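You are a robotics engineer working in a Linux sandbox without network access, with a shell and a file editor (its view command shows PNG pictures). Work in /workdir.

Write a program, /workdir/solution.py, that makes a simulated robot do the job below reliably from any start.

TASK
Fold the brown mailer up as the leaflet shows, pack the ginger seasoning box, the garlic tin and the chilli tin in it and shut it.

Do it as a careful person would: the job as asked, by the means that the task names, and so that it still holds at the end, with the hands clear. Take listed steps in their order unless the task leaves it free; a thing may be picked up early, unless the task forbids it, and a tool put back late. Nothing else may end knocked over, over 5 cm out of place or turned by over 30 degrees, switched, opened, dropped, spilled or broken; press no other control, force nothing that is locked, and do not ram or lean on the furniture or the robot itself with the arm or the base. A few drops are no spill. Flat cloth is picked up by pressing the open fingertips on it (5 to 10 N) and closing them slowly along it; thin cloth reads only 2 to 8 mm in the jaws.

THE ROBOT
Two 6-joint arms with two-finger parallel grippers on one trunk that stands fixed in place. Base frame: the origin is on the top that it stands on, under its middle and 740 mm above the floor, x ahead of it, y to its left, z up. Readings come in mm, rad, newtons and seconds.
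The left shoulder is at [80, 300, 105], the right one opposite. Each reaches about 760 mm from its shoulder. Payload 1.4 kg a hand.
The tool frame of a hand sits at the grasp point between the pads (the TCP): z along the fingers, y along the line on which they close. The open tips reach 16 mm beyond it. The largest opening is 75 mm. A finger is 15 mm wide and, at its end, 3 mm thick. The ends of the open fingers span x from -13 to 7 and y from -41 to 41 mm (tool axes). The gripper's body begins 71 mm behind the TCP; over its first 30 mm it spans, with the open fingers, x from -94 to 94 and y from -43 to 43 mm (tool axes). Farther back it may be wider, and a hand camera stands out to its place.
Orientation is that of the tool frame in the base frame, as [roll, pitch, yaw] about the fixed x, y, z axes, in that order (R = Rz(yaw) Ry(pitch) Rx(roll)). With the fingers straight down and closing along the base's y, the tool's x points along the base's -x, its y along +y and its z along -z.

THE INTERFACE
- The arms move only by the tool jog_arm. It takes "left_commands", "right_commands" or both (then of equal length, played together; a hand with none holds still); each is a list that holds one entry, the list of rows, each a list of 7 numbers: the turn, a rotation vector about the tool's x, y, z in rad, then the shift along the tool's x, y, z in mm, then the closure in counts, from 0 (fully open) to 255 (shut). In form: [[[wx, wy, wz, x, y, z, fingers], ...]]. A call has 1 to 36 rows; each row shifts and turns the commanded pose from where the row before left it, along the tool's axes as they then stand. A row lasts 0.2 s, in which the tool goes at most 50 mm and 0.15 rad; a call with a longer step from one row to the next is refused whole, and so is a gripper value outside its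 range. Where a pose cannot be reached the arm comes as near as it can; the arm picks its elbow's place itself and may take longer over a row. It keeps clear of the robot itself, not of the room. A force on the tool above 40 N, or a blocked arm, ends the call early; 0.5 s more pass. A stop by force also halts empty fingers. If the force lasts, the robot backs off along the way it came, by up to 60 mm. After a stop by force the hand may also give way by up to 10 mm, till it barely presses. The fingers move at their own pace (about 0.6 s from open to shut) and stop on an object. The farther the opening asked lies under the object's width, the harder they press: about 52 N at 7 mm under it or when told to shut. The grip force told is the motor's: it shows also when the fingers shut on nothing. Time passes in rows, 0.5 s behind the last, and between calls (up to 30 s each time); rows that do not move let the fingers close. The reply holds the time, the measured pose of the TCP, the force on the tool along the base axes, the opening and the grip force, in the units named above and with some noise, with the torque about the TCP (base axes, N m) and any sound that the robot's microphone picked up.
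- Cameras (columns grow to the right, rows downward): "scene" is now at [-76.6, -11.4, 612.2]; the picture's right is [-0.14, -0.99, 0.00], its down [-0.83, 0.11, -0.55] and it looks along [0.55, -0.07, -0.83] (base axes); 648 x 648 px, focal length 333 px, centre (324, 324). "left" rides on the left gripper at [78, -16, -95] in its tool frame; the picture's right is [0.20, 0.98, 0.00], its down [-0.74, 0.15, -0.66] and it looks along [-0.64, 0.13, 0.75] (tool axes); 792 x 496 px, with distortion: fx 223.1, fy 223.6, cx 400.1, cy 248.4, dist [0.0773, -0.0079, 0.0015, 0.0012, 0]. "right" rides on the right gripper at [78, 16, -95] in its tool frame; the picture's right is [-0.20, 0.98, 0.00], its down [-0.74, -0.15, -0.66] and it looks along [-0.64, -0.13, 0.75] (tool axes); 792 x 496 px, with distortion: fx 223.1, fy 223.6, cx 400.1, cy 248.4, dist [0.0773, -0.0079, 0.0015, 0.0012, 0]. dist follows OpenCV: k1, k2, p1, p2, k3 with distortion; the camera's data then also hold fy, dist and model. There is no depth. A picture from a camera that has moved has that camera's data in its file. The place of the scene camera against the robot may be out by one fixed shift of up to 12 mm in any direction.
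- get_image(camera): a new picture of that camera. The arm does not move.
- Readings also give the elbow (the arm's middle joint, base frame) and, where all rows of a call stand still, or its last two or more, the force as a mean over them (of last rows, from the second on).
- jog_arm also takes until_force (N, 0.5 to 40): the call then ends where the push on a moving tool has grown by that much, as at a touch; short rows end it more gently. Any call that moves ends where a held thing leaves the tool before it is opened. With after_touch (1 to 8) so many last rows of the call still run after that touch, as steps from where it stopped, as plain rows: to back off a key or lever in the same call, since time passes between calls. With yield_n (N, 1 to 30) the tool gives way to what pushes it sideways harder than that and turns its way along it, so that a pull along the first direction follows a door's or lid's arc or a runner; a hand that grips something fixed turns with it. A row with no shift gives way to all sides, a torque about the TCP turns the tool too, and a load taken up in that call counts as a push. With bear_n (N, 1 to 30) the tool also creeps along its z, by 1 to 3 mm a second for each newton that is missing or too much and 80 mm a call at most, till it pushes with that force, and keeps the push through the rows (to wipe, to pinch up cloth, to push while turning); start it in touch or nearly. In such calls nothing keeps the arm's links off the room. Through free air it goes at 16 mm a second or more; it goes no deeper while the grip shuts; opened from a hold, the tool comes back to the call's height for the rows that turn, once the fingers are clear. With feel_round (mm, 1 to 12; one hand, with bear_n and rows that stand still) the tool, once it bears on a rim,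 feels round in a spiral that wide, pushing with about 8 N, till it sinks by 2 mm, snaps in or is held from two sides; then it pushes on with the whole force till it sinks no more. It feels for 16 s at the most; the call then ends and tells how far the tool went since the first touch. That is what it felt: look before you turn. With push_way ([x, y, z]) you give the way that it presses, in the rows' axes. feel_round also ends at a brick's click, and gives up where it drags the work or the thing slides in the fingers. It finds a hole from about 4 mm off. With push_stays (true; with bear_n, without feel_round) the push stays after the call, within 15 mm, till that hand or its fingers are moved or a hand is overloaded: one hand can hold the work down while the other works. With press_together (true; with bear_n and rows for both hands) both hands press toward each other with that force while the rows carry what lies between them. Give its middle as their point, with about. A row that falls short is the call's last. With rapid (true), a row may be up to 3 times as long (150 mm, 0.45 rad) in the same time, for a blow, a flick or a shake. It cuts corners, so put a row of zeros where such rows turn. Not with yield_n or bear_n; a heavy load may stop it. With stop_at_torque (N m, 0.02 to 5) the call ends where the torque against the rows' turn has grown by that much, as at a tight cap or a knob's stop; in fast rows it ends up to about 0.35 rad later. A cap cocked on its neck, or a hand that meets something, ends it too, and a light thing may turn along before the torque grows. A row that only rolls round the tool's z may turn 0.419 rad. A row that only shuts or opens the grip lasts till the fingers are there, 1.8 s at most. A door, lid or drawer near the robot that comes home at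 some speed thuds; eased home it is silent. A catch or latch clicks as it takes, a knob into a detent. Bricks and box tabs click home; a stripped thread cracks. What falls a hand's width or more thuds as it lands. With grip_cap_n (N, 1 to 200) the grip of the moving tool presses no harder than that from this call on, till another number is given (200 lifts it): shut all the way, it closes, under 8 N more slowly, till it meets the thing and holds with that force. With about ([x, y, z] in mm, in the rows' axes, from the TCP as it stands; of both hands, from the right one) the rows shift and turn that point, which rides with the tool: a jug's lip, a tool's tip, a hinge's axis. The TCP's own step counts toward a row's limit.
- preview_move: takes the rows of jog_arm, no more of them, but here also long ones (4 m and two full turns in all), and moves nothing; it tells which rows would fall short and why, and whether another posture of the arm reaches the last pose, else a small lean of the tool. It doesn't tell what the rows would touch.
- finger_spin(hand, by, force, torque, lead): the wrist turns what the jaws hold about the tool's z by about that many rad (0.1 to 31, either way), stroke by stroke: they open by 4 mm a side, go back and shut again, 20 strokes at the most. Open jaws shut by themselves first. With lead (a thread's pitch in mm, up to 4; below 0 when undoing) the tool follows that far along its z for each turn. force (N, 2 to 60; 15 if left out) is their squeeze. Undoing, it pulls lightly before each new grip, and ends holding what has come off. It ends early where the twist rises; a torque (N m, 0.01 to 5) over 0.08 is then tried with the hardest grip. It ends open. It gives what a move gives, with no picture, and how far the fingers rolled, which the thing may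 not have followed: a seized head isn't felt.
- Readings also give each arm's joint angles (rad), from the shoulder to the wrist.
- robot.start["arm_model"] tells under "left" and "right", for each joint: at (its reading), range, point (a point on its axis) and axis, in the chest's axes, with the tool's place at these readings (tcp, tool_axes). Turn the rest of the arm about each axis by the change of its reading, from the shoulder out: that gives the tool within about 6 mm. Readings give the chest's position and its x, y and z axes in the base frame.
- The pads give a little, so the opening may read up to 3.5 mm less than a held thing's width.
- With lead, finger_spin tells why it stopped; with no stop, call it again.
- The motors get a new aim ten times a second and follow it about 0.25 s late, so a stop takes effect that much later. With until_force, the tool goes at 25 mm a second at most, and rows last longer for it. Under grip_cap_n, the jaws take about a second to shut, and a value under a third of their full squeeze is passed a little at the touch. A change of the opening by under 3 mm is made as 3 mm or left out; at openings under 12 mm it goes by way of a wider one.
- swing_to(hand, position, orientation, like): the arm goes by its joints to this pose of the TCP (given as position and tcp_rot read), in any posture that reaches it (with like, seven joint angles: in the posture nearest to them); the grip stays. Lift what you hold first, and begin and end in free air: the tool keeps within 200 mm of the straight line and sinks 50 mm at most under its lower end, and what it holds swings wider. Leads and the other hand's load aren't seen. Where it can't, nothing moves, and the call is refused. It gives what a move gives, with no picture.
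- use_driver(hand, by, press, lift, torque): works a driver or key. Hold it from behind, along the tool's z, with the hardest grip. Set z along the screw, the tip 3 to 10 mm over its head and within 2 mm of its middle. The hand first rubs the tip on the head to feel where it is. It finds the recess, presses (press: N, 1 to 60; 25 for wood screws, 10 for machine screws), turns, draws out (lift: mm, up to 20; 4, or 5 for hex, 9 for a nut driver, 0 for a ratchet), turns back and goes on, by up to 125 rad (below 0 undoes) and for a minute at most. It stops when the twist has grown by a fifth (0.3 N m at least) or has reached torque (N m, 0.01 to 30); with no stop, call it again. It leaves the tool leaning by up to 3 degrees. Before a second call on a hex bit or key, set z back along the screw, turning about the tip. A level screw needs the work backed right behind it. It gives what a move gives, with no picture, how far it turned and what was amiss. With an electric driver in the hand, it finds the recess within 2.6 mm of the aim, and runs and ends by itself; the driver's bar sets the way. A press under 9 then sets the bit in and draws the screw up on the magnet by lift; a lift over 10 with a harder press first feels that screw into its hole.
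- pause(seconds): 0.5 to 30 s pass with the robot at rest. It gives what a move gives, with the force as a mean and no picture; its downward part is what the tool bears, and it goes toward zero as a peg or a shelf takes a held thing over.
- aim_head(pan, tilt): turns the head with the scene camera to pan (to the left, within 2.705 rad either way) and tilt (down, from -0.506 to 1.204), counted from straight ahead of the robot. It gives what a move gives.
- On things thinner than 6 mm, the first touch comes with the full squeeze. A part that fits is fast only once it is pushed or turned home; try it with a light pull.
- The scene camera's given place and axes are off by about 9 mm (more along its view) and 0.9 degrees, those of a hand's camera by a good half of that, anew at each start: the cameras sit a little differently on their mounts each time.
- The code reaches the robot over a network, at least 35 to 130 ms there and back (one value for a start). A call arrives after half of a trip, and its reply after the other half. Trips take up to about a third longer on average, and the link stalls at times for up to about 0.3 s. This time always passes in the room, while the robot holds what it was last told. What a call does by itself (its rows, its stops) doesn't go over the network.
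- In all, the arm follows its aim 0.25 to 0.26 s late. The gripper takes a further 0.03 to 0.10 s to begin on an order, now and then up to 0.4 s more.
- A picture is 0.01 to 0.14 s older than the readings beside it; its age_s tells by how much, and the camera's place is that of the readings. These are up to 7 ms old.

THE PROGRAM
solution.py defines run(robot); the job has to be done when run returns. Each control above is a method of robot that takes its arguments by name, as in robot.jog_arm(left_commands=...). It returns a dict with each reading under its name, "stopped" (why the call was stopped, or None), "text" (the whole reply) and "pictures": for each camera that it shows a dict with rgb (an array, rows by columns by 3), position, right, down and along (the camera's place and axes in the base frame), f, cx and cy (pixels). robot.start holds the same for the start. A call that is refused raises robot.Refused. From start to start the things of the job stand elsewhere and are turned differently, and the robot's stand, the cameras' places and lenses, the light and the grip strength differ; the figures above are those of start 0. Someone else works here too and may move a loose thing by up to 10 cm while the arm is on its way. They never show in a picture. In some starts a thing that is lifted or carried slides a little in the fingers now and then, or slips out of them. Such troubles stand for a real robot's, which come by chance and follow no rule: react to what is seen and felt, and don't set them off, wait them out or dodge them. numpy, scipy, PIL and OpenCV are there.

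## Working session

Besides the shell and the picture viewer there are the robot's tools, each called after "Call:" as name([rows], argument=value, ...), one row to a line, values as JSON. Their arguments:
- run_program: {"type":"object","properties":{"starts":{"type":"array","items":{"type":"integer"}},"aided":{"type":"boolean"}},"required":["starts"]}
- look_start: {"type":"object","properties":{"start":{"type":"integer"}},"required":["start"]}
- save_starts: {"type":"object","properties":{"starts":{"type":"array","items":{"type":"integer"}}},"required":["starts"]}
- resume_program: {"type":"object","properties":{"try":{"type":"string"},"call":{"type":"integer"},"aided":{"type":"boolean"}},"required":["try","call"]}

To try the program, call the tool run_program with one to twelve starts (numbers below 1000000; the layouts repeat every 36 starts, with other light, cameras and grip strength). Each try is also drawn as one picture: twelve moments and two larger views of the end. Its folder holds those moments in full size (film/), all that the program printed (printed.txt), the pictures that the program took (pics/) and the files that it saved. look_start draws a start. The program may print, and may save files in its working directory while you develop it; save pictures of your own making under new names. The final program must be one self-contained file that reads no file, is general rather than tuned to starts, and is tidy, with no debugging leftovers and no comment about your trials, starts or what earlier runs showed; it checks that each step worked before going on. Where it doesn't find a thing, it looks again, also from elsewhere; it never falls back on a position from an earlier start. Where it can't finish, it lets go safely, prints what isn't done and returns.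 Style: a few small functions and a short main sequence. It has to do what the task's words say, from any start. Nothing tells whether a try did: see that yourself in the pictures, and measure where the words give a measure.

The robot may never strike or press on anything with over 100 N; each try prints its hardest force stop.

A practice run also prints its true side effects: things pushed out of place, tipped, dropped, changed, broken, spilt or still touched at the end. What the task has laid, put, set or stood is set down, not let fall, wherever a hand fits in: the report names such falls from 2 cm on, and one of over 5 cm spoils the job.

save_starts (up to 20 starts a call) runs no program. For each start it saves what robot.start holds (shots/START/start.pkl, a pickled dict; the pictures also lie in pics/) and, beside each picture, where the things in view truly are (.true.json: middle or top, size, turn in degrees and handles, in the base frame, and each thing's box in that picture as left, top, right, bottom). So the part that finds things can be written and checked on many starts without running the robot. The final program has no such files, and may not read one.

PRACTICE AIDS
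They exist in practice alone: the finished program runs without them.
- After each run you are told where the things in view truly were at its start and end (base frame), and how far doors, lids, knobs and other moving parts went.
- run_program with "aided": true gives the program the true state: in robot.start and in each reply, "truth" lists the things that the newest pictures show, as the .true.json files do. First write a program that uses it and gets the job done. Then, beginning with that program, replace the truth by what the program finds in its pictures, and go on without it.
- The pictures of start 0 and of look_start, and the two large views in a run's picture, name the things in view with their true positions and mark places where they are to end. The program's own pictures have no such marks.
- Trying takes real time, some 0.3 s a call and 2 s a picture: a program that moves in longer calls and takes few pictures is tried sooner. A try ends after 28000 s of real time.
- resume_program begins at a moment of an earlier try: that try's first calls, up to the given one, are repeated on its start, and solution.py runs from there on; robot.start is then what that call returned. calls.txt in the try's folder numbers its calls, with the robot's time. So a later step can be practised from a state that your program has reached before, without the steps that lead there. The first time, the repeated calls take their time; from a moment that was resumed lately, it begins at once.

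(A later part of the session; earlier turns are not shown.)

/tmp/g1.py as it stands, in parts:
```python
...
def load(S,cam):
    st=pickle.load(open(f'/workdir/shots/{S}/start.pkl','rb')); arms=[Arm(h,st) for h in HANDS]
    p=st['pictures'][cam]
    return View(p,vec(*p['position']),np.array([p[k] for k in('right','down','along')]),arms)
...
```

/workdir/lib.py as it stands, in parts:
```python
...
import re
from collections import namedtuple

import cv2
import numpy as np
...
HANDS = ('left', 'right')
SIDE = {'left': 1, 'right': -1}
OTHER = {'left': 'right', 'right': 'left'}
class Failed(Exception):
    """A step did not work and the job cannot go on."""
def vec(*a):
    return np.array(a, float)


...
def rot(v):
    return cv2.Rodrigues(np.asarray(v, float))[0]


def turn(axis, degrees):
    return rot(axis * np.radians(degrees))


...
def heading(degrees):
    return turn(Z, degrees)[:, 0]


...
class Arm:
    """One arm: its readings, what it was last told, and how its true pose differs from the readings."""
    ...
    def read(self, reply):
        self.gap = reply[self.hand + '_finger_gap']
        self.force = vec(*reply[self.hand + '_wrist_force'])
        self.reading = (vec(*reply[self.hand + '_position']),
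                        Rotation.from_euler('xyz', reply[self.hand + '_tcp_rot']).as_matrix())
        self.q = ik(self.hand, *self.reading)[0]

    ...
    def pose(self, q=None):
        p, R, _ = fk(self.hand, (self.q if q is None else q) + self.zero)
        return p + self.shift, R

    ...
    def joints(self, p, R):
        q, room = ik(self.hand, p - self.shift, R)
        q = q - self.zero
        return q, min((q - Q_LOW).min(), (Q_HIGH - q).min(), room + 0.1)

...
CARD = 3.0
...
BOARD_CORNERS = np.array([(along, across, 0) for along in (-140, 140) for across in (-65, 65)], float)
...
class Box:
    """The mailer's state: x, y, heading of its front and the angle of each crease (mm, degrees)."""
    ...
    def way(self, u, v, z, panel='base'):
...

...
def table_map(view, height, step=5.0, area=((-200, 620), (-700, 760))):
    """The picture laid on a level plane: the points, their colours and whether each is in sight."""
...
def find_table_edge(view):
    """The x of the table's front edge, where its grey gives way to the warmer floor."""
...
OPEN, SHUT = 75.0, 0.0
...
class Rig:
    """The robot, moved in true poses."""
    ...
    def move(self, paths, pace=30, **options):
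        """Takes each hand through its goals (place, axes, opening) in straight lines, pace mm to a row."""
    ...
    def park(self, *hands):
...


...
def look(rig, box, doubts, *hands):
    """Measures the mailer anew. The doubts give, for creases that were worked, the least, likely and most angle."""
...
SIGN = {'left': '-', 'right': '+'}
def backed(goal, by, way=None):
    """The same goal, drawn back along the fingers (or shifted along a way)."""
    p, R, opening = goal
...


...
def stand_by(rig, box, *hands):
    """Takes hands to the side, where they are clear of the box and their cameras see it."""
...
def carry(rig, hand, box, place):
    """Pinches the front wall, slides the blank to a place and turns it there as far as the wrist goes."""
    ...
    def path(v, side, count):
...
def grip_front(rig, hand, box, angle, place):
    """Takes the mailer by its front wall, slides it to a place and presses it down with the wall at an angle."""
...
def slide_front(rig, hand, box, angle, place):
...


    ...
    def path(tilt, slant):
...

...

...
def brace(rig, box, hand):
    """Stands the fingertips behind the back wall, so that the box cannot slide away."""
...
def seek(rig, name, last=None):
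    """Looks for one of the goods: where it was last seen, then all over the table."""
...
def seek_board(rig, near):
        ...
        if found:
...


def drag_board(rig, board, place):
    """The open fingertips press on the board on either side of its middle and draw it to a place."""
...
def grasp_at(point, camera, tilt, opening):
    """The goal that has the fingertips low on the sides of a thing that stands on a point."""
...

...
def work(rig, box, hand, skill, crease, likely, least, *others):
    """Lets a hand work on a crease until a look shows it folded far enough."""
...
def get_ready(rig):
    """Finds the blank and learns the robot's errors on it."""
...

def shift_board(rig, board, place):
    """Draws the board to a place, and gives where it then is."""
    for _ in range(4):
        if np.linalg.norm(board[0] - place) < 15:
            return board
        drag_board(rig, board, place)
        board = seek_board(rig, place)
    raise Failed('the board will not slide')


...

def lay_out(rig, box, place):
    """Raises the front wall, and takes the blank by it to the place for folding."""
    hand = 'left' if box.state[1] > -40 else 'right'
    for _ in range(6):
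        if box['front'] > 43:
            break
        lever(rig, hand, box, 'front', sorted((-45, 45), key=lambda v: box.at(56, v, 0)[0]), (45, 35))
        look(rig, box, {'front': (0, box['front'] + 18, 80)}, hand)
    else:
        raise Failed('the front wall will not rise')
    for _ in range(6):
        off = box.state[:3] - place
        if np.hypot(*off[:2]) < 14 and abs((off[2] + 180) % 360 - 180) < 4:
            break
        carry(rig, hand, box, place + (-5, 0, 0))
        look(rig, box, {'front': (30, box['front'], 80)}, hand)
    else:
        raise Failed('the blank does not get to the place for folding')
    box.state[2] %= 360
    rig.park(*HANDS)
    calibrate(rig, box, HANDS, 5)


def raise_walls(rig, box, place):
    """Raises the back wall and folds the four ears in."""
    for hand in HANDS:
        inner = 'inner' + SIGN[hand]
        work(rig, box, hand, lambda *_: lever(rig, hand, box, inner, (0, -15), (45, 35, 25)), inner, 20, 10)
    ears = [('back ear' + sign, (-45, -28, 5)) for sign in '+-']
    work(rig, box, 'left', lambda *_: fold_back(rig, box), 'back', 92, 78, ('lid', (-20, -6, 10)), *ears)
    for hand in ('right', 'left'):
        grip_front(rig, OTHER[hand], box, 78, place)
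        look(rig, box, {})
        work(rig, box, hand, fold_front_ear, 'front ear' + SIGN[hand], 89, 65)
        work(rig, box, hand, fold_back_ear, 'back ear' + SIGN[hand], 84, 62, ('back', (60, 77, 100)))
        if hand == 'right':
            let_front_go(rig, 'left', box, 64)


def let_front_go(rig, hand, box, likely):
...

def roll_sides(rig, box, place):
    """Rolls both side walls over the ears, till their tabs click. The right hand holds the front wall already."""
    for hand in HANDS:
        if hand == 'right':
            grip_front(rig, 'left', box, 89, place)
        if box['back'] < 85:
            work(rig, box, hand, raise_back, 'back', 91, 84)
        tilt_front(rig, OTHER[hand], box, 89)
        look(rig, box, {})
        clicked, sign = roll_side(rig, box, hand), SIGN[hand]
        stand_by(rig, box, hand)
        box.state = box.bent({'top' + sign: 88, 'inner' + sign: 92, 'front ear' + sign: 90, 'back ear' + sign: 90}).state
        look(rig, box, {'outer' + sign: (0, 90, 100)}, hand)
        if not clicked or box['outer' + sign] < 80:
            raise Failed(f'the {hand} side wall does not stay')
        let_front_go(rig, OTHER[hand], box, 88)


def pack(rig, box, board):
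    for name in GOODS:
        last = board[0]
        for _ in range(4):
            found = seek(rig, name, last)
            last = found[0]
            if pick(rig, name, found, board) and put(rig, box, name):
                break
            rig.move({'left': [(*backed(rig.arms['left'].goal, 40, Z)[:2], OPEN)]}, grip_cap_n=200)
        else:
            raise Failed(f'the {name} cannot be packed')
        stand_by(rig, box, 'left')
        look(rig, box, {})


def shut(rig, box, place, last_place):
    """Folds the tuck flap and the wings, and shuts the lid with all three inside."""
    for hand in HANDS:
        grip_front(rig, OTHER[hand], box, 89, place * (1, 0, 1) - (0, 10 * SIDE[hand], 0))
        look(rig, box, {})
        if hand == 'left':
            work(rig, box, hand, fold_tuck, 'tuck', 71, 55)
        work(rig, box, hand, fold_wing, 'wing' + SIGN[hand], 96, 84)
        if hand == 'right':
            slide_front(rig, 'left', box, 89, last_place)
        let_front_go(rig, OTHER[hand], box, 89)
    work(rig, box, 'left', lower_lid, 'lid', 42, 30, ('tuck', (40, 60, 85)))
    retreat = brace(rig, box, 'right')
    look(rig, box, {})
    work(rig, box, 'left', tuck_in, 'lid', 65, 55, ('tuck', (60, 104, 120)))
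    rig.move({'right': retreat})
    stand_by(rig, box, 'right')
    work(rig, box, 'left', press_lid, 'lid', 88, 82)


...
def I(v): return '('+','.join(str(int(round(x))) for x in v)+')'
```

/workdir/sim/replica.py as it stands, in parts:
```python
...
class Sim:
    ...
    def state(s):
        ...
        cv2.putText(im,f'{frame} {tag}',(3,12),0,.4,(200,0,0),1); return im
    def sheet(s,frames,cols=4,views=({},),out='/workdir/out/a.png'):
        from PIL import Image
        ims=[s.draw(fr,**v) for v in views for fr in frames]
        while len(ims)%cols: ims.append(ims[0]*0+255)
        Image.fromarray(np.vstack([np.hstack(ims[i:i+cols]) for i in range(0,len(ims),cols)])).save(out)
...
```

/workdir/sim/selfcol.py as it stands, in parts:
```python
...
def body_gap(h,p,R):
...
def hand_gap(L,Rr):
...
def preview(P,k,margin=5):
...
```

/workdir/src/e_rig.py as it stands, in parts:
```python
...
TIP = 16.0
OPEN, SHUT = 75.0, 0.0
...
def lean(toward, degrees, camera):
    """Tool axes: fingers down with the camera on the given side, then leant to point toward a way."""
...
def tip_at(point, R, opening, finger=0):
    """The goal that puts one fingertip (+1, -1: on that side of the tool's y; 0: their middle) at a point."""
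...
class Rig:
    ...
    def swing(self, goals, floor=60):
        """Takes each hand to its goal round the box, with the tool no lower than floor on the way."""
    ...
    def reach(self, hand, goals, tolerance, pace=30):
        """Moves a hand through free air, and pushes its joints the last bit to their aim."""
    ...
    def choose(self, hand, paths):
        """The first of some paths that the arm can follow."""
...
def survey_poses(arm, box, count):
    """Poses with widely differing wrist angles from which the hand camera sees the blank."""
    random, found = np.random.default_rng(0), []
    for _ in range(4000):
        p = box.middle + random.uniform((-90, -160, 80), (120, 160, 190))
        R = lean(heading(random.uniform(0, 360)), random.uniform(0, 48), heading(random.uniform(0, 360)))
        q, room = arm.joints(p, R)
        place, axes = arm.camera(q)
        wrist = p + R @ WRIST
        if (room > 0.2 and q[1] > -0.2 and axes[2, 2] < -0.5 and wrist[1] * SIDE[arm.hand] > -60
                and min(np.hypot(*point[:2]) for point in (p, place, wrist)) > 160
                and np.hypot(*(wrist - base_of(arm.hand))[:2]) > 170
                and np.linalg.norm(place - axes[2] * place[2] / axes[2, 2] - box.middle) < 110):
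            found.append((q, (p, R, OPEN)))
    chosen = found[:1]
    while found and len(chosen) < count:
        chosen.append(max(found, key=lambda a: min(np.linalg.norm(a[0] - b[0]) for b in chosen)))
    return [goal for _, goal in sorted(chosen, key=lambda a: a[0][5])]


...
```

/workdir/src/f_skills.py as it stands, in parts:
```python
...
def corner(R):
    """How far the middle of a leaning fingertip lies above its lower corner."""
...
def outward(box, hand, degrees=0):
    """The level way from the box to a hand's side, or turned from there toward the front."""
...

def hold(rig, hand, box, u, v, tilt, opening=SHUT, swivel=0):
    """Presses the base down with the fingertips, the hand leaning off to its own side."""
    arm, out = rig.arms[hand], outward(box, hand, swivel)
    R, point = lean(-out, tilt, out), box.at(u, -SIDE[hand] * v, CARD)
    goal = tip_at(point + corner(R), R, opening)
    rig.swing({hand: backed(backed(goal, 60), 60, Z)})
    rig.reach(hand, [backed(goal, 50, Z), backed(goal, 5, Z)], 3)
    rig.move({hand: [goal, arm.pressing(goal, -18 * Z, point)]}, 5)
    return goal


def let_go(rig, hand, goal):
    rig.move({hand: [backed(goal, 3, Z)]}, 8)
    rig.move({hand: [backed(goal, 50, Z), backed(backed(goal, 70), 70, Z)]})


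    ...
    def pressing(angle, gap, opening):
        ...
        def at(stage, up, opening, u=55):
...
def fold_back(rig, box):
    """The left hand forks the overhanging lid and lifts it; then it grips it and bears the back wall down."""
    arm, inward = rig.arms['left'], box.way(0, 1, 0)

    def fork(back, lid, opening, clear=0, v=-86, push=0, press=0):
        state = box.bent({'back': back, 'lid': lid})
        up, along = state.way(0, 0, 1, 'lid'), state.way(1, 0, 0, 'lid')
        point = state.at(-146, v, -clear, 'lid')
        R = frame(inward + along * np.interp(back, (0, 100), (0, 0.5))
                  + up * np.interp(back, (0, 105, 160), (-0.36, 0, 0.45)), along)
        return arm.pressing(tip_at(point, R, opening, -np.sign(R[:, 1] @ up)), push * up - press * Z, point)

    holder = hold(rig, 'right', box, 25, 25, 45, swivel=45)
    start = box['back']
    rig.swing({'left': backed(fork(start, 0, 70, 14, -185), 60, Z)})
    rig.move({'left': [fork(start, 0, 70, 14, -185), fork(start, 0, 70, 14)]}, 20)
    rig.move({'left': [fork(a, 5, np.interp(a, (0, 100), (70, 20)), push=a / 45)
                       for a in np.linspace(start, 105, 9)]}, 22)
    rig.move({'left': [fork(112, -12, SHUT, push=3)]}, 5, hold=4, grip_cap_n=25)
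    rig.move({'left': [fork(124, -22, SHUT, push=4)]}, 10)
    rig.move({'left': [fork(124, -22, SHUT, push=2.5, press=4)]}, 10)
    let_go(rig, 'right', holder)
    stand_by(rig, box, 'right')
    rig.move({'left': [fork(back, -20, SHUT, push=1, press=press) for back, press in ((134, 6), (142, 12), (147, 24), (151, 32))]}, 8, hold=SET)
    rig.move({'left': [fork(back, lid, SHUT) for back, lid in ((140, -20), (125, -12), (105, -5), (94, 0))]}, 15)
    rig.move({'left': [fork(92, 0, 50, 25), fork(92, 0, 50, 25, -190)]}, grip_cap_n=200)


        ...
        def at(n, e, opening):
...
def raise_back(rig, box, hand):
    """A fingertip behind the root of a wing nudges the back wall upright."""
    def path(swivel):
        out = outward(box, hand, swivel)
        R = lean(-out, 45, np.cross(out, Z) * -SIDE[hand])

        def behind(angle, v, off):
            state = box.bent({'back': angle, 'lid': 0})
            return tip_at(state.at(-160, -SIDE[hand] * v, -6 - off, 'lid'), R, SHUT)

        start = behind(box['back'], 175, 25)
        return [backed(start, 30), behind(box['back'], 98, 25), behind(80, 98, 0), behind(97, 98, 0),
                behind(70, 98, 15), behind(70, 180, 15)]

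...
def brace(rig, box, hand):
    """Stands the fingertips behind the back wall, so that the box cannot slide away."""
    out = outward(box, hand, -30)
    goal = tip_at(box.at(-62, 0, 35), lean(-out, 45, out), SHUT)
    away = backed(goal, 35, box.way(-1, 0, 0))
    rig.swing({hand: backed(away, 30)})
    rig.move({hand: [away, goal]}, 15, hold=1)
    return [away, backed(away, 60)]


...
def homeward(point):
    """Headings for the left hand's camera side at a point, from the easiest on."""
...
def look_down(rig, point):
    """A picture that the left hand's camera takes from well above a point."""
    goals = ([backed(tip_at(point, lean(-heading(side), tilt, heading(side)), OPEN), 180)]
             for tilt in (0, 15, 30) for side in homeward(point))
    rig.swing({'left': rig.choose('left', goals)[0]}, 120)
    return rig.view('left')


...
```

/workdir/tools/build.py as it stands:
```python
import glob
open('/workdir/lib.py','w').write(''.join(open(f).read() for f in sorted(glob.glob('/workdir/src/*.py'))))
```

```bash
cd /workdir; python3 - <<'E'
p='src/g_main.py'; s=open(p).read()
a=s.index('def shift_board'); b=s.index('def lay_out')
s=s[:a]+'''def right_end(board):
    return (board[0] + BOARD_CORNERS @ turn(Z, board[1]).T)[:, 1].min()


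def shift_board(rig, site, place):
    for _ in range(4):
        site.board = seek_board(rig, site.board[0])
        if np.linalg.norm(site.board[0] - place) < 15:
            return
        drag_board(rig, site.board, place)
        site.board = place, site.board[1]
    raise Failed('the board will not slide')


def make_room(rig, box, site):
    """Settles on a place for folding, with the lid over the table's edge, and draws the board out of the way."""
    edge = find_table_edge(rig.view('scene'))
    site.board = site.home = seek_board(rig, seek(rig, 'garlic')[0])
    y = np.clip(right_end(site.board) - 270, np.clip(box.state[1], -70, 0), 0)
    site.overhang, site.place = vec(edge - 100, y, 180), vec(min(278, edge - 68), y, 180)
    lacking, middle = y + 260 - right_end(site.board), site.board[0]
    if lacking > 0:
        shift_board(rig, site, middle + (max(250 - middle[0], 0), lacking + 10, 0))
    rig.park('left')


'''+s[b:]
s=s.replace('def lay_out(rig, box, place):','def lay_out(rig, box, site):').replace("off = box.state[:3] - place","off = box.state[:3] - site.overhang").replace("carry(rig, hand, box, place + (-5, 0, 0))","carry(rig, hand, box, site.overhang + (-5, 0, 0))")
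s=s.replace('def raise_walls(rig, box, place):','def raise_walls(rig, box, site):').replace("box, 78, place)","box, 78, site.place)")
s=s.replace('def roll_sides(rig, box, place):','def roll_sides(rig, box, site):').replace("grip_front(rig, 'left', box, 89, place)","grip_front(rig, 'left', box, 89, site.place)")
s=s.replace('def pack(rig, box, board):','def pack(rig, box, site):').replace("last = board[0]","last = site.board[0]").replace("found, board) and","found, site.board) and")
a=s.index('def shut(')
s=s[:a]+'''def fold_flaps(rig, box, site):
    """Folds the lid's tuck flap and wings, and leaves the box clear of where the board belongs."""
    for hand in HANDS:
        grip_front(rig, OTHER[hand], box, 89, (site.place[0], -10 * SIDE[hand], 180))
        look(rig, box, {})
        if hand == 'left':
            work(rig, box, hand, fold_tuck, 'tuck', 71, 55)
        work(rig, box, hand, fold_wing, 'wing' + SIGN[hand], 96, 84)
        if hand == 'right':
            slide_front(rig, 'left', box, 89, (site.place[0], min(right_end(site.home) - 105, 0), 180))
        let_front_go(rig, OTHER[hand], box, 89)


def shut(rig, box, site):
    """Shuts the lid with the wings and the tuck flap inside."""
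    work(rig, box, 'left', lower_lid, 'lid', 42, 30, ('tuck', (40, 60, 85)))
    retreat = brace(rig, box, 'right')
    look(rig, box, {})
    work(rig, box, 'left', tuck_in, 'lid', 65, 55, ('tuck', (60, 104, 120)))
    rig.move({'right': retreat})
    stand_by(rig, box, 'right')
    work(rig, box, 'left', press_lid, 'lid', 88, 82)


def tidy(rig, box, site):
    """Draws the board back to where it lay."""
    if site.board is not site.home:
        shift_board(rig, site, site.home[0])
        stand_by(rig, box, 'left')


def run(robot):
    rig, site = Rig(robot), SimpleNamespace()
    try:
        box = get_ready(rig)
        for step in (make_room, lay_out, raise_walls, roll_sides, pack, fold_flaps, shut, tidy):
            step(rig, box, site)
        print('The mailer is folded, packed and shut.')
    except (Failed, robot.Refused) as why:
        print('Not done:', why)
'''
open(p,'w').write(s)
p='src/a_geometry.py'; s=open(p).read()
s=s.replace('from collections import namedtuple\n','from collections import namedtuple\nfrom types import SimpleNamespace\n')
open(p,'w').write(s)
E
python3 tools/build.py
cat > tools/kin.py <<'E'
"""whole job on an ideal robot with ideal vision: kin.py layouts...  (records the swept poses)"""
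import sys,os,pickle,time,traceback
sys.path.insert(0,'/workdir'); sys.path.insert(0,'/workdir/sim')
import lib
from lib import *
import selfcol
np.set_printoptions(precision=1,suppress=True,linewidth=200)
L=pickle.load(open('/workdir/sim/layouts.pkl','rb'))
W=SimpleNamespace()
class Fake:
    class Refused(Exception): pass
    def __init__(s,S):
        s.start=pickle.load(open(f'/workdir/shots/{S}/start.pkl','rb')); s.t=0; s.n=0
        s.P={h:[np.array(s.start[h+'_position']),Rotation.from_euler('xyz',s.start[h+'_tcp_rot']).as_matrix(),75] for h in HANDS}
    def out(s,text=''):
        r=dict(text=text,stopped=None,clock=s.t); s.n+=1
        for h,(p,R,g) in s.P.items():
            r[h+'_position']=list(p); r[h+'_tcp_rot']=list(Rotation.from_matrix(R).as_euler('xyz')); r[h+'_wrist_force']=[0,0,0]
            r[h+'_finger_gap']=max(g,49 if h=='left' and W.tag[-1] in('pick','put') else 58 if W.tag[-1]=='lever' else 0)
        return r
    def jog_arm(s,**k):
        s.t+=0.7; R={h:k.get(h+'_commands',[[]])[0] for h in HANDS}
        for i in range(max(map(len,R.values()))):
            s.t+=.2
            for h in HANDS:
                if not R[h]: continue
                row=R[h][i]; assert np.linalg.norm(row[:3])<0.15 and np.linalg.norm(row[3:6])<50,('long row',row)
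                p,A,g=s.P[h]; p=p+A@row[3:6]; A=A@rot(row[:3]); g=75*(1-row[6]/255); s.P[h]=[p,A,g]
                W.poses.append((W.tag[1:],h,p,A,g,W.rig.box.state.copy() if W.rig.box else None))
                if i%2==0:
                    b=selfcol.body_gap(h,p,A)
                    if b<W.worst.get((W.tag[-1],h),8): W.worst[W.tag[-1],h]=b
            if i%2==0:
                b=selfcol.hand_gap(s.P['left'][:2],s.P['right'][:2])
                if b<W.worst.get((W.tag[-1],'both'),8): W.worst[W.tag[-1],'both']=b
        return s.out('click' if W.tag[-1]=='roll_side' else '')
    def preview_move(s,**k): s.n+=1; return selfcol.preview(s.P,k)
    def __getattr__(s,n): return lambda **k:s.out()
def tagged(name):
    f=getattr(lib,name)
    def g(*a,**k):
        W.tag=W.tag+(name,); old=W.tag[:-1]
        r=f(*a,**k); W.tag=old
        if name=='drag_board': W.shift=W.shift+a[2]-a[1][0]
        return r
    setattr(lib,name,g)
for n in 'get_ready make_room lay_out raise_walls roll_sides pack fold_flaps shut tidy calibrate lever carry fold_back grip_front slide_front release_front fold_front_ear fold_back_ear raise_back roll_side fold_tuck fold_wing lower_lid brace tuck_in press_lid pick put drag_board look_down stand_by'.split():
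    if hasattr(lib,n): tagged(n)
def thing(n): return [x for k,x in W.T.items() if n in k][0]
def view(s,c): W.rig=s; s.robot.n+=1; W.pics+=1; return SimpleNamespace(camera=c,place=np.zeros(3),axes=np.eye(3))
Rig.view=view
_init=Rig.__init__
def init(s,r): _init(s,r); W.rig=s
Rig.__init__=init
lib.fit=lambda views,state,*a:(state,1,300)
lib.adjust=lambda *a:0
lib.measure=lambda views,box,*a:(box.state,1)
lib.find_blank=lambda v:Box(*W.T['brown mailer']['centre'][:2],(W.T['brown mailer']['yaw']+90)%360-180)
lib.find_table_edge=lambda v:min((335,385,435),key=lambda e:abs(e-W.edge))
def goods(v,n,floor=8):
    p=vec(*thing(n)['centre'][:2],0)+W.shift+floor*Z
    return None if v.camera=='scene' and p[1]>400 else (p,thing('ginger')['yaw'])
lib.find_goods=goods
lib.find_board=lambda v,near:(vec(*thing('garlic')['centre'][:2],8)+W.shift,thing('ginger')['yaw']+90)
def go(S):
    W.T=L[S]['T']; W.edge=L[S]['edge']; W.tag=('',); W.shift=np.zeros(3); W.poses=[]; W.worst={}; W.pics=0
    f=Fake(S); t=time.time(); print(S,end=' ')
    try: lib.run(f)
    except Exception: print(traceback.format_exc()[-900:])
    print('   ',W.tag[1:],'sim',round(f.t),'calls',f.n,'pics',W.pics,'cpu',round(time.time()-t),{k:round(v) for k,v in W.worst.items()},flush=True)
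if __name__=='__main__':
    for S in sys.argv[1:]:
        go(int(S)); pickle.dump(W.poses,open(f'/tmp/poses{S}.pkl','wb'))
E
python3 tools/kin.py 20 0
```

```text
20 The mailer is folded, packed and shut.
    () sim 778 calls 382 pics 87 cpu 13 {}
0 Not done: the left arm finds no way to reach the place
    ('pack', 'pick') sim 605 calls 316 pics 74 cpu 12 {}
```

```bash
cd /workdir; (python3 tools/kin.py $(seq 1 17) > /tmp/kin_a.txt 2>&1 &) ; python3 tools/kin.py $(seq 18 35) > /tmp/kin_b.txt 2>&1; sleep 15; cat /tmp/kin_a.txt /tmp/kin_b.txt | paste - - | cut -c1-250
```

```text
1 The mailer is folded, packed and shut.	    () sim 832 calls 413 pics 95 cpu 14 {('calibrate', 'right'): 1, ('fold_back', 'right'): -4}
2 The mailer is folded, packed and shut.	    () sim 788 calls 382 pics 87 cpu 14 {}
3 The mailer is folded, packed and shut.	    () sim 787 calls 382 pics 87 cpu 14 {}
4 The mailer is folded, packed and shut.	    () sim 795 calls 382 pics 87 cpu 15 {}
5 The mailer is folded, packed and shut.	    () sim 801 calls 383 pics 87 cpu 16 {}
6 Looking again: the left camera does not see the blank well enough	Looking again: the left camera does not see the blank well enough
Looking again: the left camera does not see the blank well enough	Looking again: the left camera does not see the blank well enough
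Not done: the blank is not found	    ('get_ready', 'calibrate', 'calibrate', 'calibrate', 'calibrate') sim 7 calls 17 pics 4 cpu 7 {}
7 The mailer is folded, packed and shut.	    () sim 795 calls 383 pics 87 cpu 13 {('lever', 'left'): 0}
8 The mailer is folded, packed and shut.	    () sim 842 calls 422 pics 97 cpu 15 {('fold_back', 'right'): -4}
9 The mailer is folded, packed and shut.	    () sim 786 calls 382 pics 87 cpu 14 {}
10 The mailer is folded, packed and shut.	    () sim 793 calls 388 pics 87 cpu 12 {('lever', 'left'): -1}
11 The mailer is folded, packed and shut.	    () sim 791 calls 382 pics 87 cpu 14 {}
12 The mailer is folded, packed and shut.	    () sim 788 calls 382 pics 87 cpu 15 {('calibrate', 'left'): 6}
13 The mailer is folded, packed and shut.	    () sim 790 calls 382 pics 87 cpu 14 {}
14 Not done: the left arm finds no way to reach the place	    ('pack', 'pick') sim 550 calls 275 pics 70 cpu 10 {('fold_back', 'right'): -4}
15 The mailer is folded, packed and shut.	    () sim 781 calls 382 pics 87 cpu 13 {}
16 Not done: the left arm finds no way to reach the place	    ('make_room', 'look_down') sim 59 calls 37 pics 18 cpu 4 {}
17 Not done: the left arm finds no way to reach the place	    ('pack', 'pick') sim 604 calls 315 pics 74 cpu 11 {('calibrate', 'right'): -17, ('fold_back', 'right'): -4}
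18 Not done: the left arm finds no way to reach the place	    ('pack', 'pick') sim 608 calls 315 pics 74 cpu 13 {('fold_back', 'right'): -4}
19 The mailer is folded, packed and shut.	    () sim 796 calls 382 pics 87 cpu 16 {('calibrate', 'left'): -41}
20 The mailer is folded, packed and shut.	    () sim 778 calls 382 pics 87 cpu 13 {}
21 The mailer is folded, packed and shut.	    () sim 808 calls 405 pics 90 cpu 13 {}
22 The mailer is folded, packed and shut.	    () sim 800 calls 382 pics 87 cpu 14 {('calibrate', 'left'): 3}
23 The mailer is folded, packed and shut.	    () sim 786 calls 380 pics 87 cpu 14 {('fold_back', 'left'): -2}
24 The mailer is folded, packed and shut.	    () sim 846 calls 426 pics 97 cpu 14 {('fold_back', 'right'): -4}
25 The mailer is folded, packed and shut.	    () sim 790 calls 382 pics 87 cpu 14 {('lever', 'left'): 2, ('pick', 'left'): 5}
26 The mailer is folded, packed and shut.	    () sim 785 calls 383 pics 87 cpu 12 {}
27 Not done: the left arm finds no way to reach the place	    ('pack', 'pick') sim 598 calls 315 pics 74 cpu 12 {}
28 The mailer is folded, packed and shut.	    () sim 791 calls 382 pics 87 cpu 12 {}
29 Not done: the right arm cannot reach [ 402. -155.   89.]	    ('shut',) sim 796 calls 401 pics 93 cpu 13 {('lower_lid', 'both'): 5}
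30 The mailer is folded, packed and shut.	    () sim 826 calls 414 pics 95 cpu 12 {('fold_back', 'right'): -4}
31 The mailer is folded, packed and shut.	    () sim 797 calls 382 pics 87 cpu 14 {('fold_back', 'left'): -2, ('pick', 'left'): 7}
32 Not done: the left arm finds no way to reach the place	    ('pack', 'pick') sim 543 calls 274 pics 70 cpu 10 {('fold_back', 'right'): -4}
33 The mailer is folded, packed and shut.	    () sim 796 calls 382 pics 87 cpu 16 {}
34 The mailer is folded, packed and shut.	    () sim 796 calls 383 pics 87 cpu 12 {}
35 The mailer is folded, packed and shut.	    () sim 795 calls 382 pics 87 cpu 11 {}
```

```bash
cd /workdir; cat runs/*/log.txt | grep TEXT | sed 's/[-0-9.]\+/N/g' | cut -c1-200 | sort | uniq -c | sort -rn | head -20; cat > /tmp/ko.py <<'E'
import sys,pickle; sys.path.insert(0,'/workdir')
from lib import *
import matplotlib; matplotlib.use('Agg'); import matplotlib.pyplot as plt
E
python3 /tmp/ko.py; cat > /tmp/ko.py <<'E'
import sys,pickle; sys.path.insert(0,'/workdir')
from lib import *
P=pickle.load(open(f'/tmp/poses{sys.argv[1]}.pkl','rb'))
# hand corner points
F=[(x,y,z) for x,y,z in [(7,0,16),(7,3,16),(-7,0,16),(-7,3,16),(7,28,-55),(-48,26,-47),(-90,28,-55),(-20,12,-10)]]
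res={}
for tags,h,p,R,g,st in P:
    if h!='left' or not tags or tags[0] in('get_ready','make_room','tidy') or tags[-1] in('pick','put','look_down'): continue
    pts=[vec(x,s*(y+g/2),z) for x,y,z in F for s in(1,-1)]+[vec(x,y,z) for x in(-90,-45,5) for y in(-45,45) for z in(-60,-85)]+[vec(78+a,-16+b,-95+c) for a in(-14,14) for b in(-14,14) for c in(-14,14)]+[vec(-44+32*np.cos(a),32*np.sin(a),z) for a in np.arange(0,6.3,.8) for z in(-100,-140,-190)]
    w=p+np.array(pts)@R.T
    for lim in(14,32):
        m=w[w[:,2]<lim]
        if len(m):
            k=(tags[0],tags[-1],lim); b=m[m[:,1].argmax()]
            if k not in res or b[1]>res[k][1]: res[k]=b
for k,v in res.items():
    if v[1]>130: print(k,I(v))
E
python3 /tmp/ko.py 20
```

```text
     19    TEXT ['stopped in row N (left hand): the force on the tool passed its limit at N N (the readings are from after the stop); the commanded pose is now the mea']
      9    TEXT ["left hand out of reach, approached as far as the arm can: row N (row N: the arm would meet the robot's body; short by N mm and N rad)"]
      3    TEXT ['heard: click, click']
      2    TEXT ["right hand out of reach, approached as far as the arm can: row N (row N: the arm would meet the robot's body; short by N mm and N rad)"]
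      1    TEXT ['left hand would fall short: row N, N, N, N, N, N, N, N, N, N (row N: the arm would meet the other arm; short by N mm and N rad; another posture ']
('lay_out', 'lever', 32) (359,199,2)
('lay_out', 'lever', 14) (359,199,2)
('raise_walls', 'lever', 32) (307,264,22)
('raise_walls', 'lever', 14) (281,257,-5)
('raise_walls', 'fold_back', 32) (234,298,16)
('raise_walls', 'fold_back', 14) (516,284,12)
('raise_walls', 'slide_front', 32) (146,201,31)
('raise_walls', 'fold_front_ear', 32) (188,138,24)
('raise_walls', 'fold_back_ear', 32) (358,238,32)
('raise_walls', 'fold_back_ear', 14) (469,208,11)
('roll_sides', 'roll_side', 32) (364,337,23)
('roll_sides', 'roll_side', 14) (282,251,7)Traceback (most recent call last):
  File "/tmp/ko.py", line 3, in <module>
    import matplotlib; matplotlib.use('Agg'); import matplotlib.pyplot as plt
    ^^^^^^^^^^^^^^^^^
ModuleNotFoundError: No module named 'matplotlib'
```

```bash
cd /workdir; cat > /tmp/pm.py <<'E'
import sys,pickle; sys.path.insert(0,'/workdir'); sys.path.insert(0,'/workdir/sim')
from lib import *
import selfcol
st=pickle.load(open('/workdir/shots/0/start.pkl','rb')); arm=Arm('left',st)
def ok(pt,side,tilt):
    g=grasp_at(pt,side,tilt,OPEN); gs=[backed(g,70,Z),g]
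    return min(arm.joints(p,R)[1] for p,R,_ in gs)>.06 and min(selfcol.body_gap('left',p,R) for p,R,_ in gs)>8
for tilt in(22,15,0):
    print('tilt',tilt,'cells: tin sides count/ginger along y/ginger along x')
    print('     '+' '.join(f'{y:5d}' for y in range(520,0,-40)))
    for x in range(380,0,-30):
        row=''
        for y in range(520,0,-40):
            pt=vec(x,y,8); n=sum(ok(pt,s,tilt) for s in range(0,360,30))
            row+=f" {n:2d}{'y' if ok(pt,90,tilt) or ok(pt,-90,tilt) else '.'}{'x' if ok(pt,0,tilt) or ok(pt,180,tilt) else '.'} "
        print(f'{x:4d}',row)
E
python3 /tmp/pm.py
```

```text
tilt 22 cells: tin sides count/ginger along y/ginger along x
       520   480   440   400   360   320   280   240   200   160   120    80    40
 380   7yx   7yx   7yx   8yx   7yx   7yx   7yx   7yx   8yx   7yx   7yx   7yx   6yx 
 350   7yx   7yx   7yx   7yx   7yx   7yx   7yx   7yx   7yx   7yx   7yx   7yx   6yx 
 320   7yx   7yx   7yx   7yx   7yx   7yx   7yx   7yx   7yx   7yx   7yx   7yx   6yx 
 290   8yx   7yx   7yx   7yx   8yx   7yx   7yx   8yx   7yx   7yx   7yx   8yx   7yx 
 260   7yx   7yx   7yx   7yx   6y.   6y.   5y.   6yx   7yx   7yx   7yx   7yx   7yx 
 230   7yx   7yx   7yx   6yx   5y.   6y.   5y.   6yx   6yx   7yx   7yx   7yx   7yx 
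 200   7yx   7yx   5yx   5y.   5y.   1..   3y.   4y.   5yx   5yx   7yx   7yx   7yx 
 170   7yx   6yx   5yx   2y.   0..   0..   0..   0..   3yx   5yx   6yx   7yx   7yx 
 140   7yx   5yx   5yx   0..   0..   0..   0..   0..   0..   4.x   5.x   6yx   6y. 
 110   7yx   4yx   1..   0..   0..   0..   0..   0..   0..   1..   4.x   7yx   6yx 
  80   6yx   4.x   0..   0..   0..   0..   0..   0..   0..   0..   5.x   4.x   0.. 
  50   6yx   2.x   0..   0..   0..   0..   0..   0..   0..   0..   2.x   1.x   0.. 
  20   5.x   1.x   0..   0..   0..   0..   0..   0..   0..   0..   0..   0..   0.. 
tilt 15 cells: tin sides count/ginger along y/ginger along x
       520   480   440   400   360   320   280   240   200   160   120    80    40
 380   7yx   7yx   7yx   8yx   8yx   7yx   7yx   8yx   8yx   7yx   7yx   7yx   7yx 
 350   7yx   7yx   7yx   8yx   8yx   7yx   7yx   8yx   8yx   7yx   7yx   7yx   8yx 
 320   8yx   7yx   7yx   8yx   8yx   7yx   7yx   8yx   8yx   7yx   7yx   8yx   8yx 
 290   8yx   8yx   7yx   7yx   8yx   7yx   7yx   8yx   7yx   7yx   8yx   8yx   8yx 
 260   8yx   8yx   7yx   7yx   8yx   6y.   7yx   8yx   7yx   7yx   8yx   8yx   7yx 
 230   7yx   8yx   8yx   6yx   6y.   6y.   5y.   7yx   6yx   8yx   8yx   7yx   7yx 
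 200   7yx   7yx   7yx   6yx   5y.   3y.   3y.   5yx   5yx   7yx   7yx   7yx   7yx 
 170   7yx   7yx   5yx   5y.   1..   0..   0..   0..   6yx   6yx   7yx   7yx   7yx 
 140   8yx   6yx   5yx   0..   0..   0..   0..   0..   1..   5.x   7yx   8yx   7yx 
 110   8yx   7yx   1..   0..   0..   0..   0..   0..   0..   2.x   6.x   7yx   4y. 
  80   7yx   5.x   0..   0..   0..   0..   0..   0..   0..   0..   5.x   5.x   0.. 
  50   7yx   4.x   0..   0..   0..   0..   0..   0..   0..   0..   3.x   1.x   0.. 
  20   8yx   1..   0..   0..   0..   0..   0..   0..   0..   0..   1..   0..   0.. 
tilt 0 cells: tin sides count/ginger along y/ginger along x
       520   480   440   400   360   320   280   240   200   160   120    80    40
 380   8yx   8yx   8yx   8yx   8yx   8yx   8yx   8yx   8yx   8yx   8yx   8yx   5y. 
 350   8yx   8yx   8yx   8yx   8yx   8yx   8yx   8yx   8yx   8yx   8yx   8yx   8yx 
 320   8yx   8yx   8yx   8yx   8yx   8yx   8yx   8yx   8yx   8yx   8yx   8yx   8yx 
 290   8yx   8yx   9yx   8yx   8yx   8yx   8yx   8yx   8yx   9yx   8yx   8yx   8yx 
 260   8yx   8yx   8yx   9yx   8yx   8yx   8yx   8yx   9yx   8yx   8yx   8yx   8yx 
 230   8yx   8yx   8yx   9yx   8yx   7y.   9yx   8yx   9yx   8yx   8yx   8yx   8yx 
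 200   9yx   8yx   8yx   8yx   6y.   4y.   6y.   7yx   9yx   8yx   8yx   9yx   8yx 
 170   8yx   9yx   8yx   7yx   2..   0..   1..   1.x   5yx   8yx   9yx   8yx   8yx 
 140   8yx   8yx   5yx   2yx   0..   0..   0..   0..   1.x   6.x   8yx   8yx   7yx 
 110   8yx   8yx   4yx   0..   0..   0..   0..   0..   1..   2.x   8yx   6yx   4y. 
  80   8yx   8yx   1..   0..   0..   0..   0..   0..   0..   2..   6yx   4.x   2y. 
  50   9yx   6yx   0..   0..   0..   0..   0..   0..   0..   1..   4yx   2.x   0.. 
  20   8yx   5y.   0..   0..   0..   0..   0..   0..   0..   1..   1..   0..   0.. 
```

```bash
cd /tmp; cat > /tmp/g3.py <<'E'
from g1 import *
from PIL import Image
ims=[]
for S in (0,1,6,8,14,16,17,18,24,27,29,30,32,21):
    v=load(S,'scene'); pts,col,seen=table_map(v,0,2.5,((-100,520),(-650,650)))
    im=np.ascontiguousarray(np.uint8(col)[::-1,::-1])
    for y in(300,350,400,450,-500): c=int((650-y)/2.5); cv2.line(im,(c,0),(c,20),(255,0,0),1); cv2.line(im,(c,50),(c,60),(255,0,0),1)
    cv2.putText(im,str(S),(5,20),0,.6,(255,255,0),2); ims.append(im)
ims.append(ims[0]*0)
Image.fromarray(np.vstack([np.hstack(ims[i:i+3]) for i in range(0,15,3)])).save('/workdir/out/a.png')
E
python3 g3.py
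```

```text
(no output)
```

View /workdir/out/a.png

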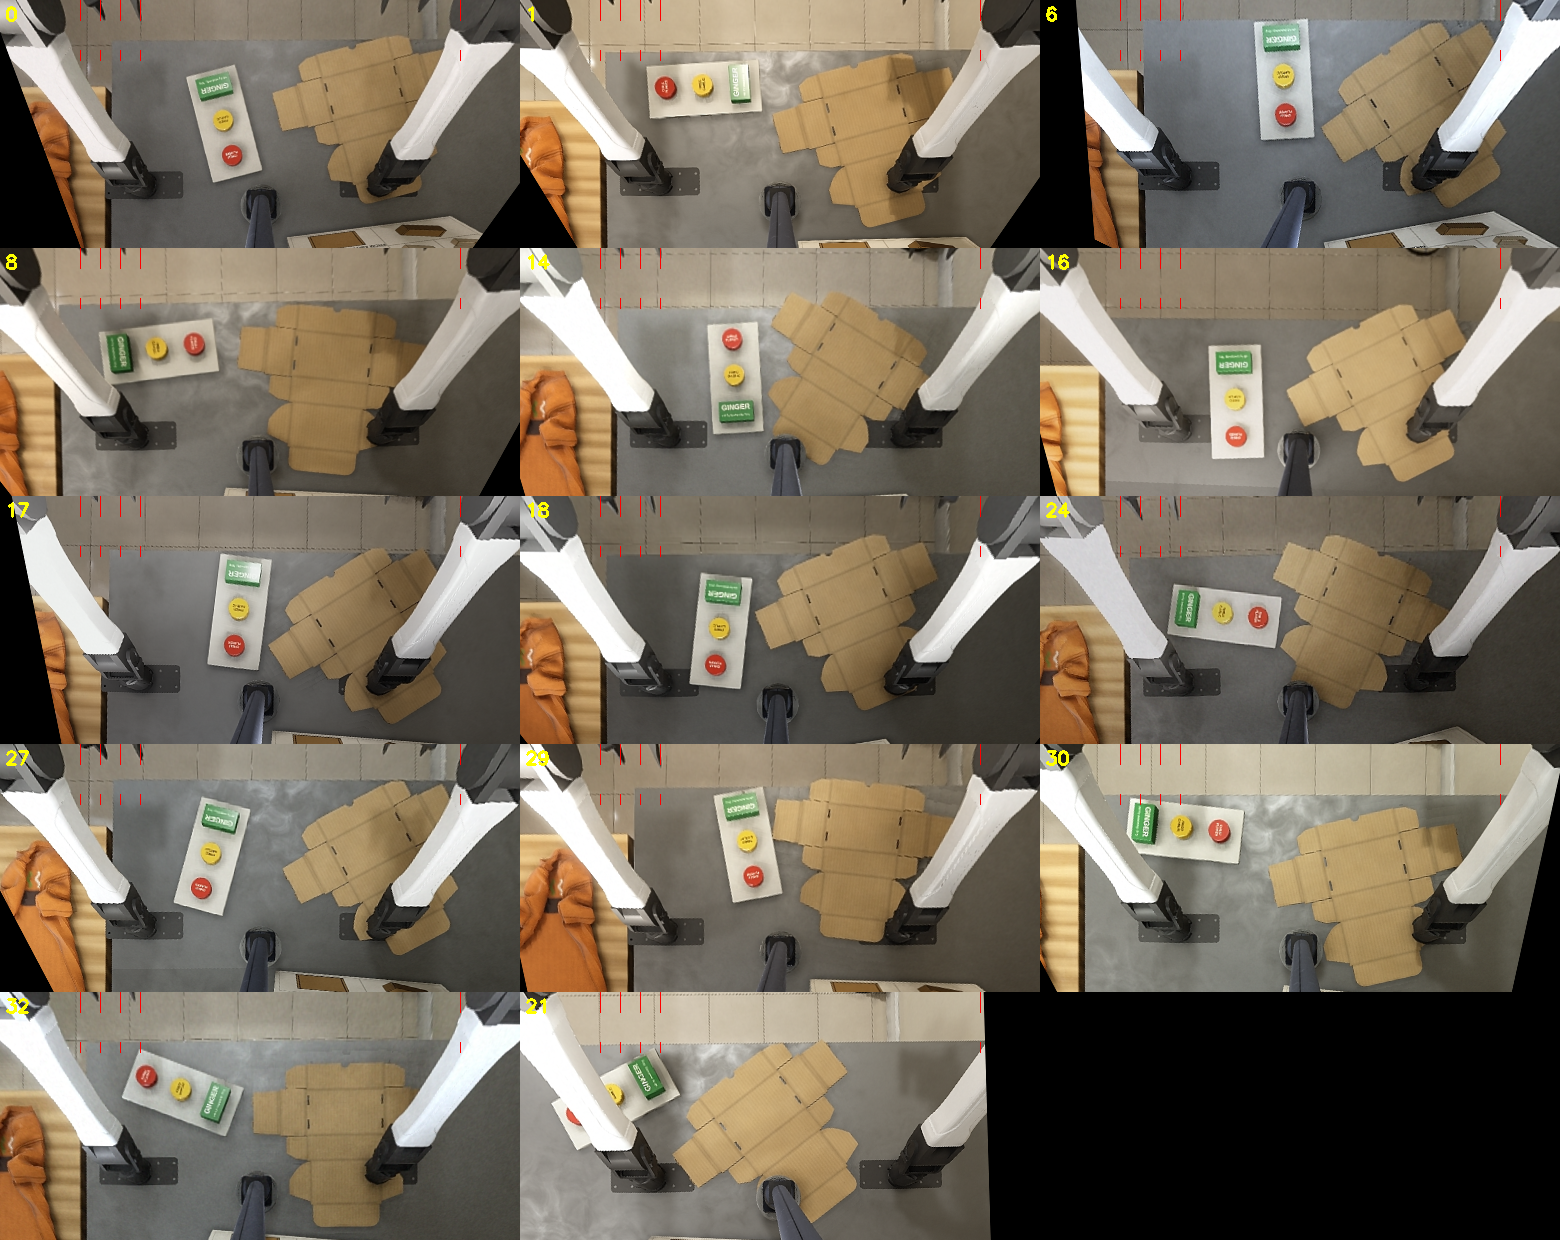

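```bash
cd /workdir; python3 - <<'E'
p='src/f_skills.py'; s=open(p).read()
a=s.index('def hold('); b=s.index('def let_go(')
s=s[:a]+'''def hold(rig, hand, box):
    """Presses the base down with the fingertips, the hand leaning off to its own side and to the front."""
    arm = rig.arms[hand]

    def path(v, tilt, swivel):
        out = outward(box, hand, swivel)
        R = lean(-out, tilt, out)
        goal = tip_at(box.at(25, -SIDE[hand] * v, CARD) + corner(R), R, SHUT)
        return [backed(backed(goal, 60), 60, Z), backed(goal, 50, Z), backed(goal, 5, Z), goal]

    goals = rig.choose(hand, (path(v, tilt, swivel) for tilt, swivel in ((45, 45), (40, 35)) for v in (25, 0, -20)))
    p, R, _ = goal = goals[-1]
    rig.swing({hand: goals[0]})
    rig.reach(hand, goals[1:3], 3)
    rig.move({hand: [goal, arm.pressing(goal, -18 * Z, p + TIP * R[:, 2])]}, 5)
    return goal


'''+s[b:]
s=s.replace("holder = hold(rig, 'right', box, 25, 25, 45, swivel=45)","holder = hold(rig, 'right', box)")
s=s.replace('''    out = outward(box, hand, -30)
    goal = tip_at(box.at(-62, 0, 35), lean(-out, 45, out), SHUT)
    away = backed(goal, 35, box.way(-1, 0, 0))
    rig.swing({hand: backed(away, 30)})
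    rig.move({hand: [away, goal]}, 15, hold=1)
    return [away, backed(away, 60)]
''','''    def path(swivel):
        out = outward(box, hand, swivel)
        goal = tip_at(box.at(-62, 0, 35), lean(-out, 45, out), SHUT)
        away = backed(goal, 35, box.way(-1, 0, 0))
        return [backed(away, 30), away, goal]

    goals = rig.choose(hand, map(path, (-30, -22, -15)))
    rig.swing({hand: goals[0]})
    rig.move({hand: goals[1:]}, 15, hold=1)
    return goals[1::-1]
''')
s=s.replace('''    goals = ([backed(tip_at(point, lean(-heading(side), tilt, heading(side)), OPEN), 180)]
             for tilt in (0, 15, 30) for side in homeward(point))
''','''    spots = (point + X * ahead for ahead in (0, 50, 100))
    goals = ([backed(tip_at(spot, lean(-heading(side), tilt, heading(side)), OPEN), 180)]
             for spot in spots for tilt in (0, 15, 30) for side in homeward(spot))
''')
open(p,'w').write(s)
p='src/e_rig.py'; s=open(p).read()
s=s.replace('''    random, found = np.random.default_rng(0), []
    for _ in range(4000):
        p = box.middle + random.uniform''','''    random, found = np.random.default_rng(0), []
    middle = box.middle + Y * SIDE[arm.hand] * np.clip(-SIDE[arm.hand] * box.middle[1] - 100, 0, 150)
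    for _ in range(4000):
        p = middle + random.uniform''').replace("axes[2, 2] - box.middle) < 110","axes[2, 2] - middle) < 110")
open(p,'w').write(s)
E
python3 tools/build.py; cat > /tmp/k3.py <<'E'
import sys; sys.path.insert(0,'/workdir/tools')
from kin import *
def scan(edge,y0):
    W.T=L[20]['T']; W.edge=edge; W.tag=('',); W.shift=np.zeros(3); W.poses=[]; W.worst={}; W.pics=0
    f=Fake(20); rig=Rig(f); box=rig.box=Box(edge-100,y0,180); box['front']=60; rig.park(*HANDS)
    site=SimpleNamespace(place=vec(min(278,edge-68)+DX,y0,180))
    try: lib.raise_walls(rig,box,site); lib.roll_sides(rig,box,site); r='ok'
    except Failed as e: r=str(e)
    print(edge,y0,r,W.tag[1:],{k:round(v) for k,v in W.worst.items()},flush=True)
DX=float(sys.argv[1])
for edge in(335,385,435):
    for y0 in(-70,-100,-130): scan(edge,y0)
E
python3 /tmp/k3.py 0; python3 /tmp/k3.py 20 | tail -6
```

```text
335 -70 ok () {('fold_back', 'right'): -17}
335 -100 the right arm cannot reach [ 263. -362.   80.] ('roll_sides', 'roll_side') {('fold_back', 'right'): -24, ('fold_front_ear', 'right'): 1, ('fold_front_ear', 'both'): 8, ('slide_front', 'right'): 7}
335 -130 the right arm finds no way to reach the place ('raise_walls', 'fold_back') {}
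385 -70 ok () {('fold_back', 'right'): 0}
385 -100 the right arm cannot reach [ 274. -362.   80.] ('roll_sides', 'roll_side') {('fold_back', 'right'): -15, ('fold_front_ear', 'right'): 1}
385 -130 the left arm finds no way to the inner- flap ('raise_walls', 'lever') {}
435 -70 ok () {}
435 -100 the left arm finds no way to the inner- flap ('raise_walls', 'lever') {}
435 -130 the left arm finds no way to the inner- flap ('raise_walls', 'lever') {}
385 -70 ok () {('fold_back', 'right'): 0}
385 -100 the right arm cannot reach [ 294. -362.   80.] ('roll_sides', 'roll_side') {('fold_back', 'right'): -15}
385 -130 the left arm finds no way to the inner- flap ('raise_walls', 'lever') {}
435 -70 ok () {}
435 -100 the left arm finds no way to the inner- flap ('raise_walls', 'lever') {}
435 -130 the left arm finds no way to the inner- flap ('raise_walls', 'lever') {}
```

```bash
cd /workdir; cat > /tmp/ko2.py <<'E'
import sys,pickle; sys.path.insert(0,'/workdir')
from lib import *
d,n,_=pickle.load(open('/workdir/runs/042_start20/mark_back.pkl','rb')); arm=d['arms']['left']
F=[(7,0,16),(7,3,16),(-7,0,16),(-7,3,16),(7,28,-55),(-48,26,-47),(-90,28,-55),(-20,12,-10)]
f=open('/workdir/runs/042_start20/raw.pkl','rb')
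while 1:
    try: n,name,k,r,_=pickle.load(f)
    except EOFError: break
    if name!='jog_arm' or 'left_commands' not in k: continue
    arm.read(r); p,R=arm.pose(); g=arm.gap
    pts=[vec(x,s*(y+g/2),z) for x,y,z in F for s in(1,-1)]+[vec(x,y,z) for x in(-90,-45,5) for y in(-45,45) for z in(-60,-85)]+[vec(78+a,-16+b,-95+c) for a in(-12,12) for b in(-12,12) for c in(-12,12)]+[vec(-44+32*np.cos(a),32*np.sin(a),z) for a in np.arange(0,6.3,.8) for z in(-100,-140,-190)]
    w=p+np.array(pts)@R.T; m=w[(w[:,2]<36)&(w[:,1]>170)]
    if len(m): print(n,'ymax',I(m[m[:,1].argmax()]),'zmin',I(m[m[:,2].argmin()]),'xmin',I(m[m[:,0].argmin()]))
E
cd /tmp/x 2>/dev/null || mkdir -p /tmp/x; cd /workdir; python3 /tmp/ko2.py; cat /tmp/t11.py | head -60; sed -n 1,200p sim/replica.py | grep -n "def \|class "
```

```text
152 ymax (456,200,27) zmin (501,190,9) xmin (406,191,10)
160 ymax (286,242,34) zmin (286,222,21) xmin (269,212,35)
161 ymax (284,245,31) zmin (284,225,17) xmin (267,215,32)
210 ymax (326,192,26) zmin (326,192,26) xmin (326,192,26)
211 ymax (326,193,26) zmin (326,193,26) xmin (326,193,26)
226 ymax (346,350,20) zmin (273,256,4) xmin (251,324,31)
227 ymax (349,313,21) zmin (262,217,3) xmin (255,287,30)
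import sys; sys.path.insert(0,'/tmp')
from t12 import *
seed=int(sys.argv[1]); noise=float(sys.argv[2])
sim,rig,box=latched(seed,noise)
def step(tag,f,*a):
    sim.tag=tag; f(rig,box,*a); stand_by(rig,box,a[0]); look(rig,box); rig.say(tag)
stand_by(rig,box,*HANDS)
for h in ('left','right'):
    o=OTHER[h]; sim.tag='grip'; grip_front(rig,o,box,89); look(rig,box)
    if h=='left': step('tuck',fold_tuck,h)
    step('wing',fold_wing,h); step('wing',fold_wing,h); release_front(rig,o,box); stand_by(rig,box,o); look(rig,box)
rig.loud=len(sys.argv)>3
if rig.loud: stepwise(rig)
step('lower',lower_lid,'left'); n=len(sim.film); step('shut',shut_lid,'left')
if rig.loud: sim.sheet(np.linspace(n+25,len(sim.film)-45,8).astype(int),views=(dict(az=-90,el=5,span=300),))
8:def f(*a): return ' '.join(f'{x:.6g}' for x in np.ravel(a))
9:def mm(*a): return f(np.ravel(a)/1000)
10:def arm_xml(h,err):
26:def model_xml(P):
31:    def panel(n):
51:class Sim:
52:    class Refused(Exception): pass
53:    def __init__(s,seed=0,noise=1.0,**over):
66:    def put(s,x,y,front,peaks={}):
71:    def angles(s): return np.degrees(s.d.qpos[s.ha])
72:    def state(s):
74:    def plastic(s):
85:    def forces(s):
92:    def tick(s):
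100:    def reading(s,h): return fk(h,s.d.qpos[s.qa[h]])[:2]
101:    def reply(s,stopped=None):
107:    def jog_arm(s,until_force=None,grip_cap_n=None,**k):
132:    def pause(s,seconds):
135:    def aim_head(s,**k): return s.reply()
136:    def preview_move(s,**k): return selfcol.preview(s.cmd,k)
137:    def shapes(s):
149:    def draw(s,frame=-1,az=200,el=30,span=420,size=330,centre=None):
164:    def sheet(s,frames,cols=4,views=({},),out='/workdir/out/a.png'):
169:def I(v): return '('+','.join(str(int(round(x))) for x in v)+')'
171:def show(st): return I(st[:3])+' '+' '.join(f"{SH[n]}={a:.0f}" for n,a in zip(NAMES[1:],st[3:]) if abs(a)>2.5)
172:class SRig(Rig):
174:    def __init__(s,sim):
177:    def play(s,plans,**k):
184:    def say(s,*a):
187:def look(rig,box,*a,**k):
192:def fresh(seed=0,noise=1.0,pose=(230,0,180),peaks={},**over):
195:class Ideal:
197:    def __init__(s):
199:    def clear(s): s.room={h:(9,0) for h in HANDS}; s.mast=999; s.base=999; s.t=0
200:    def out(s):
```

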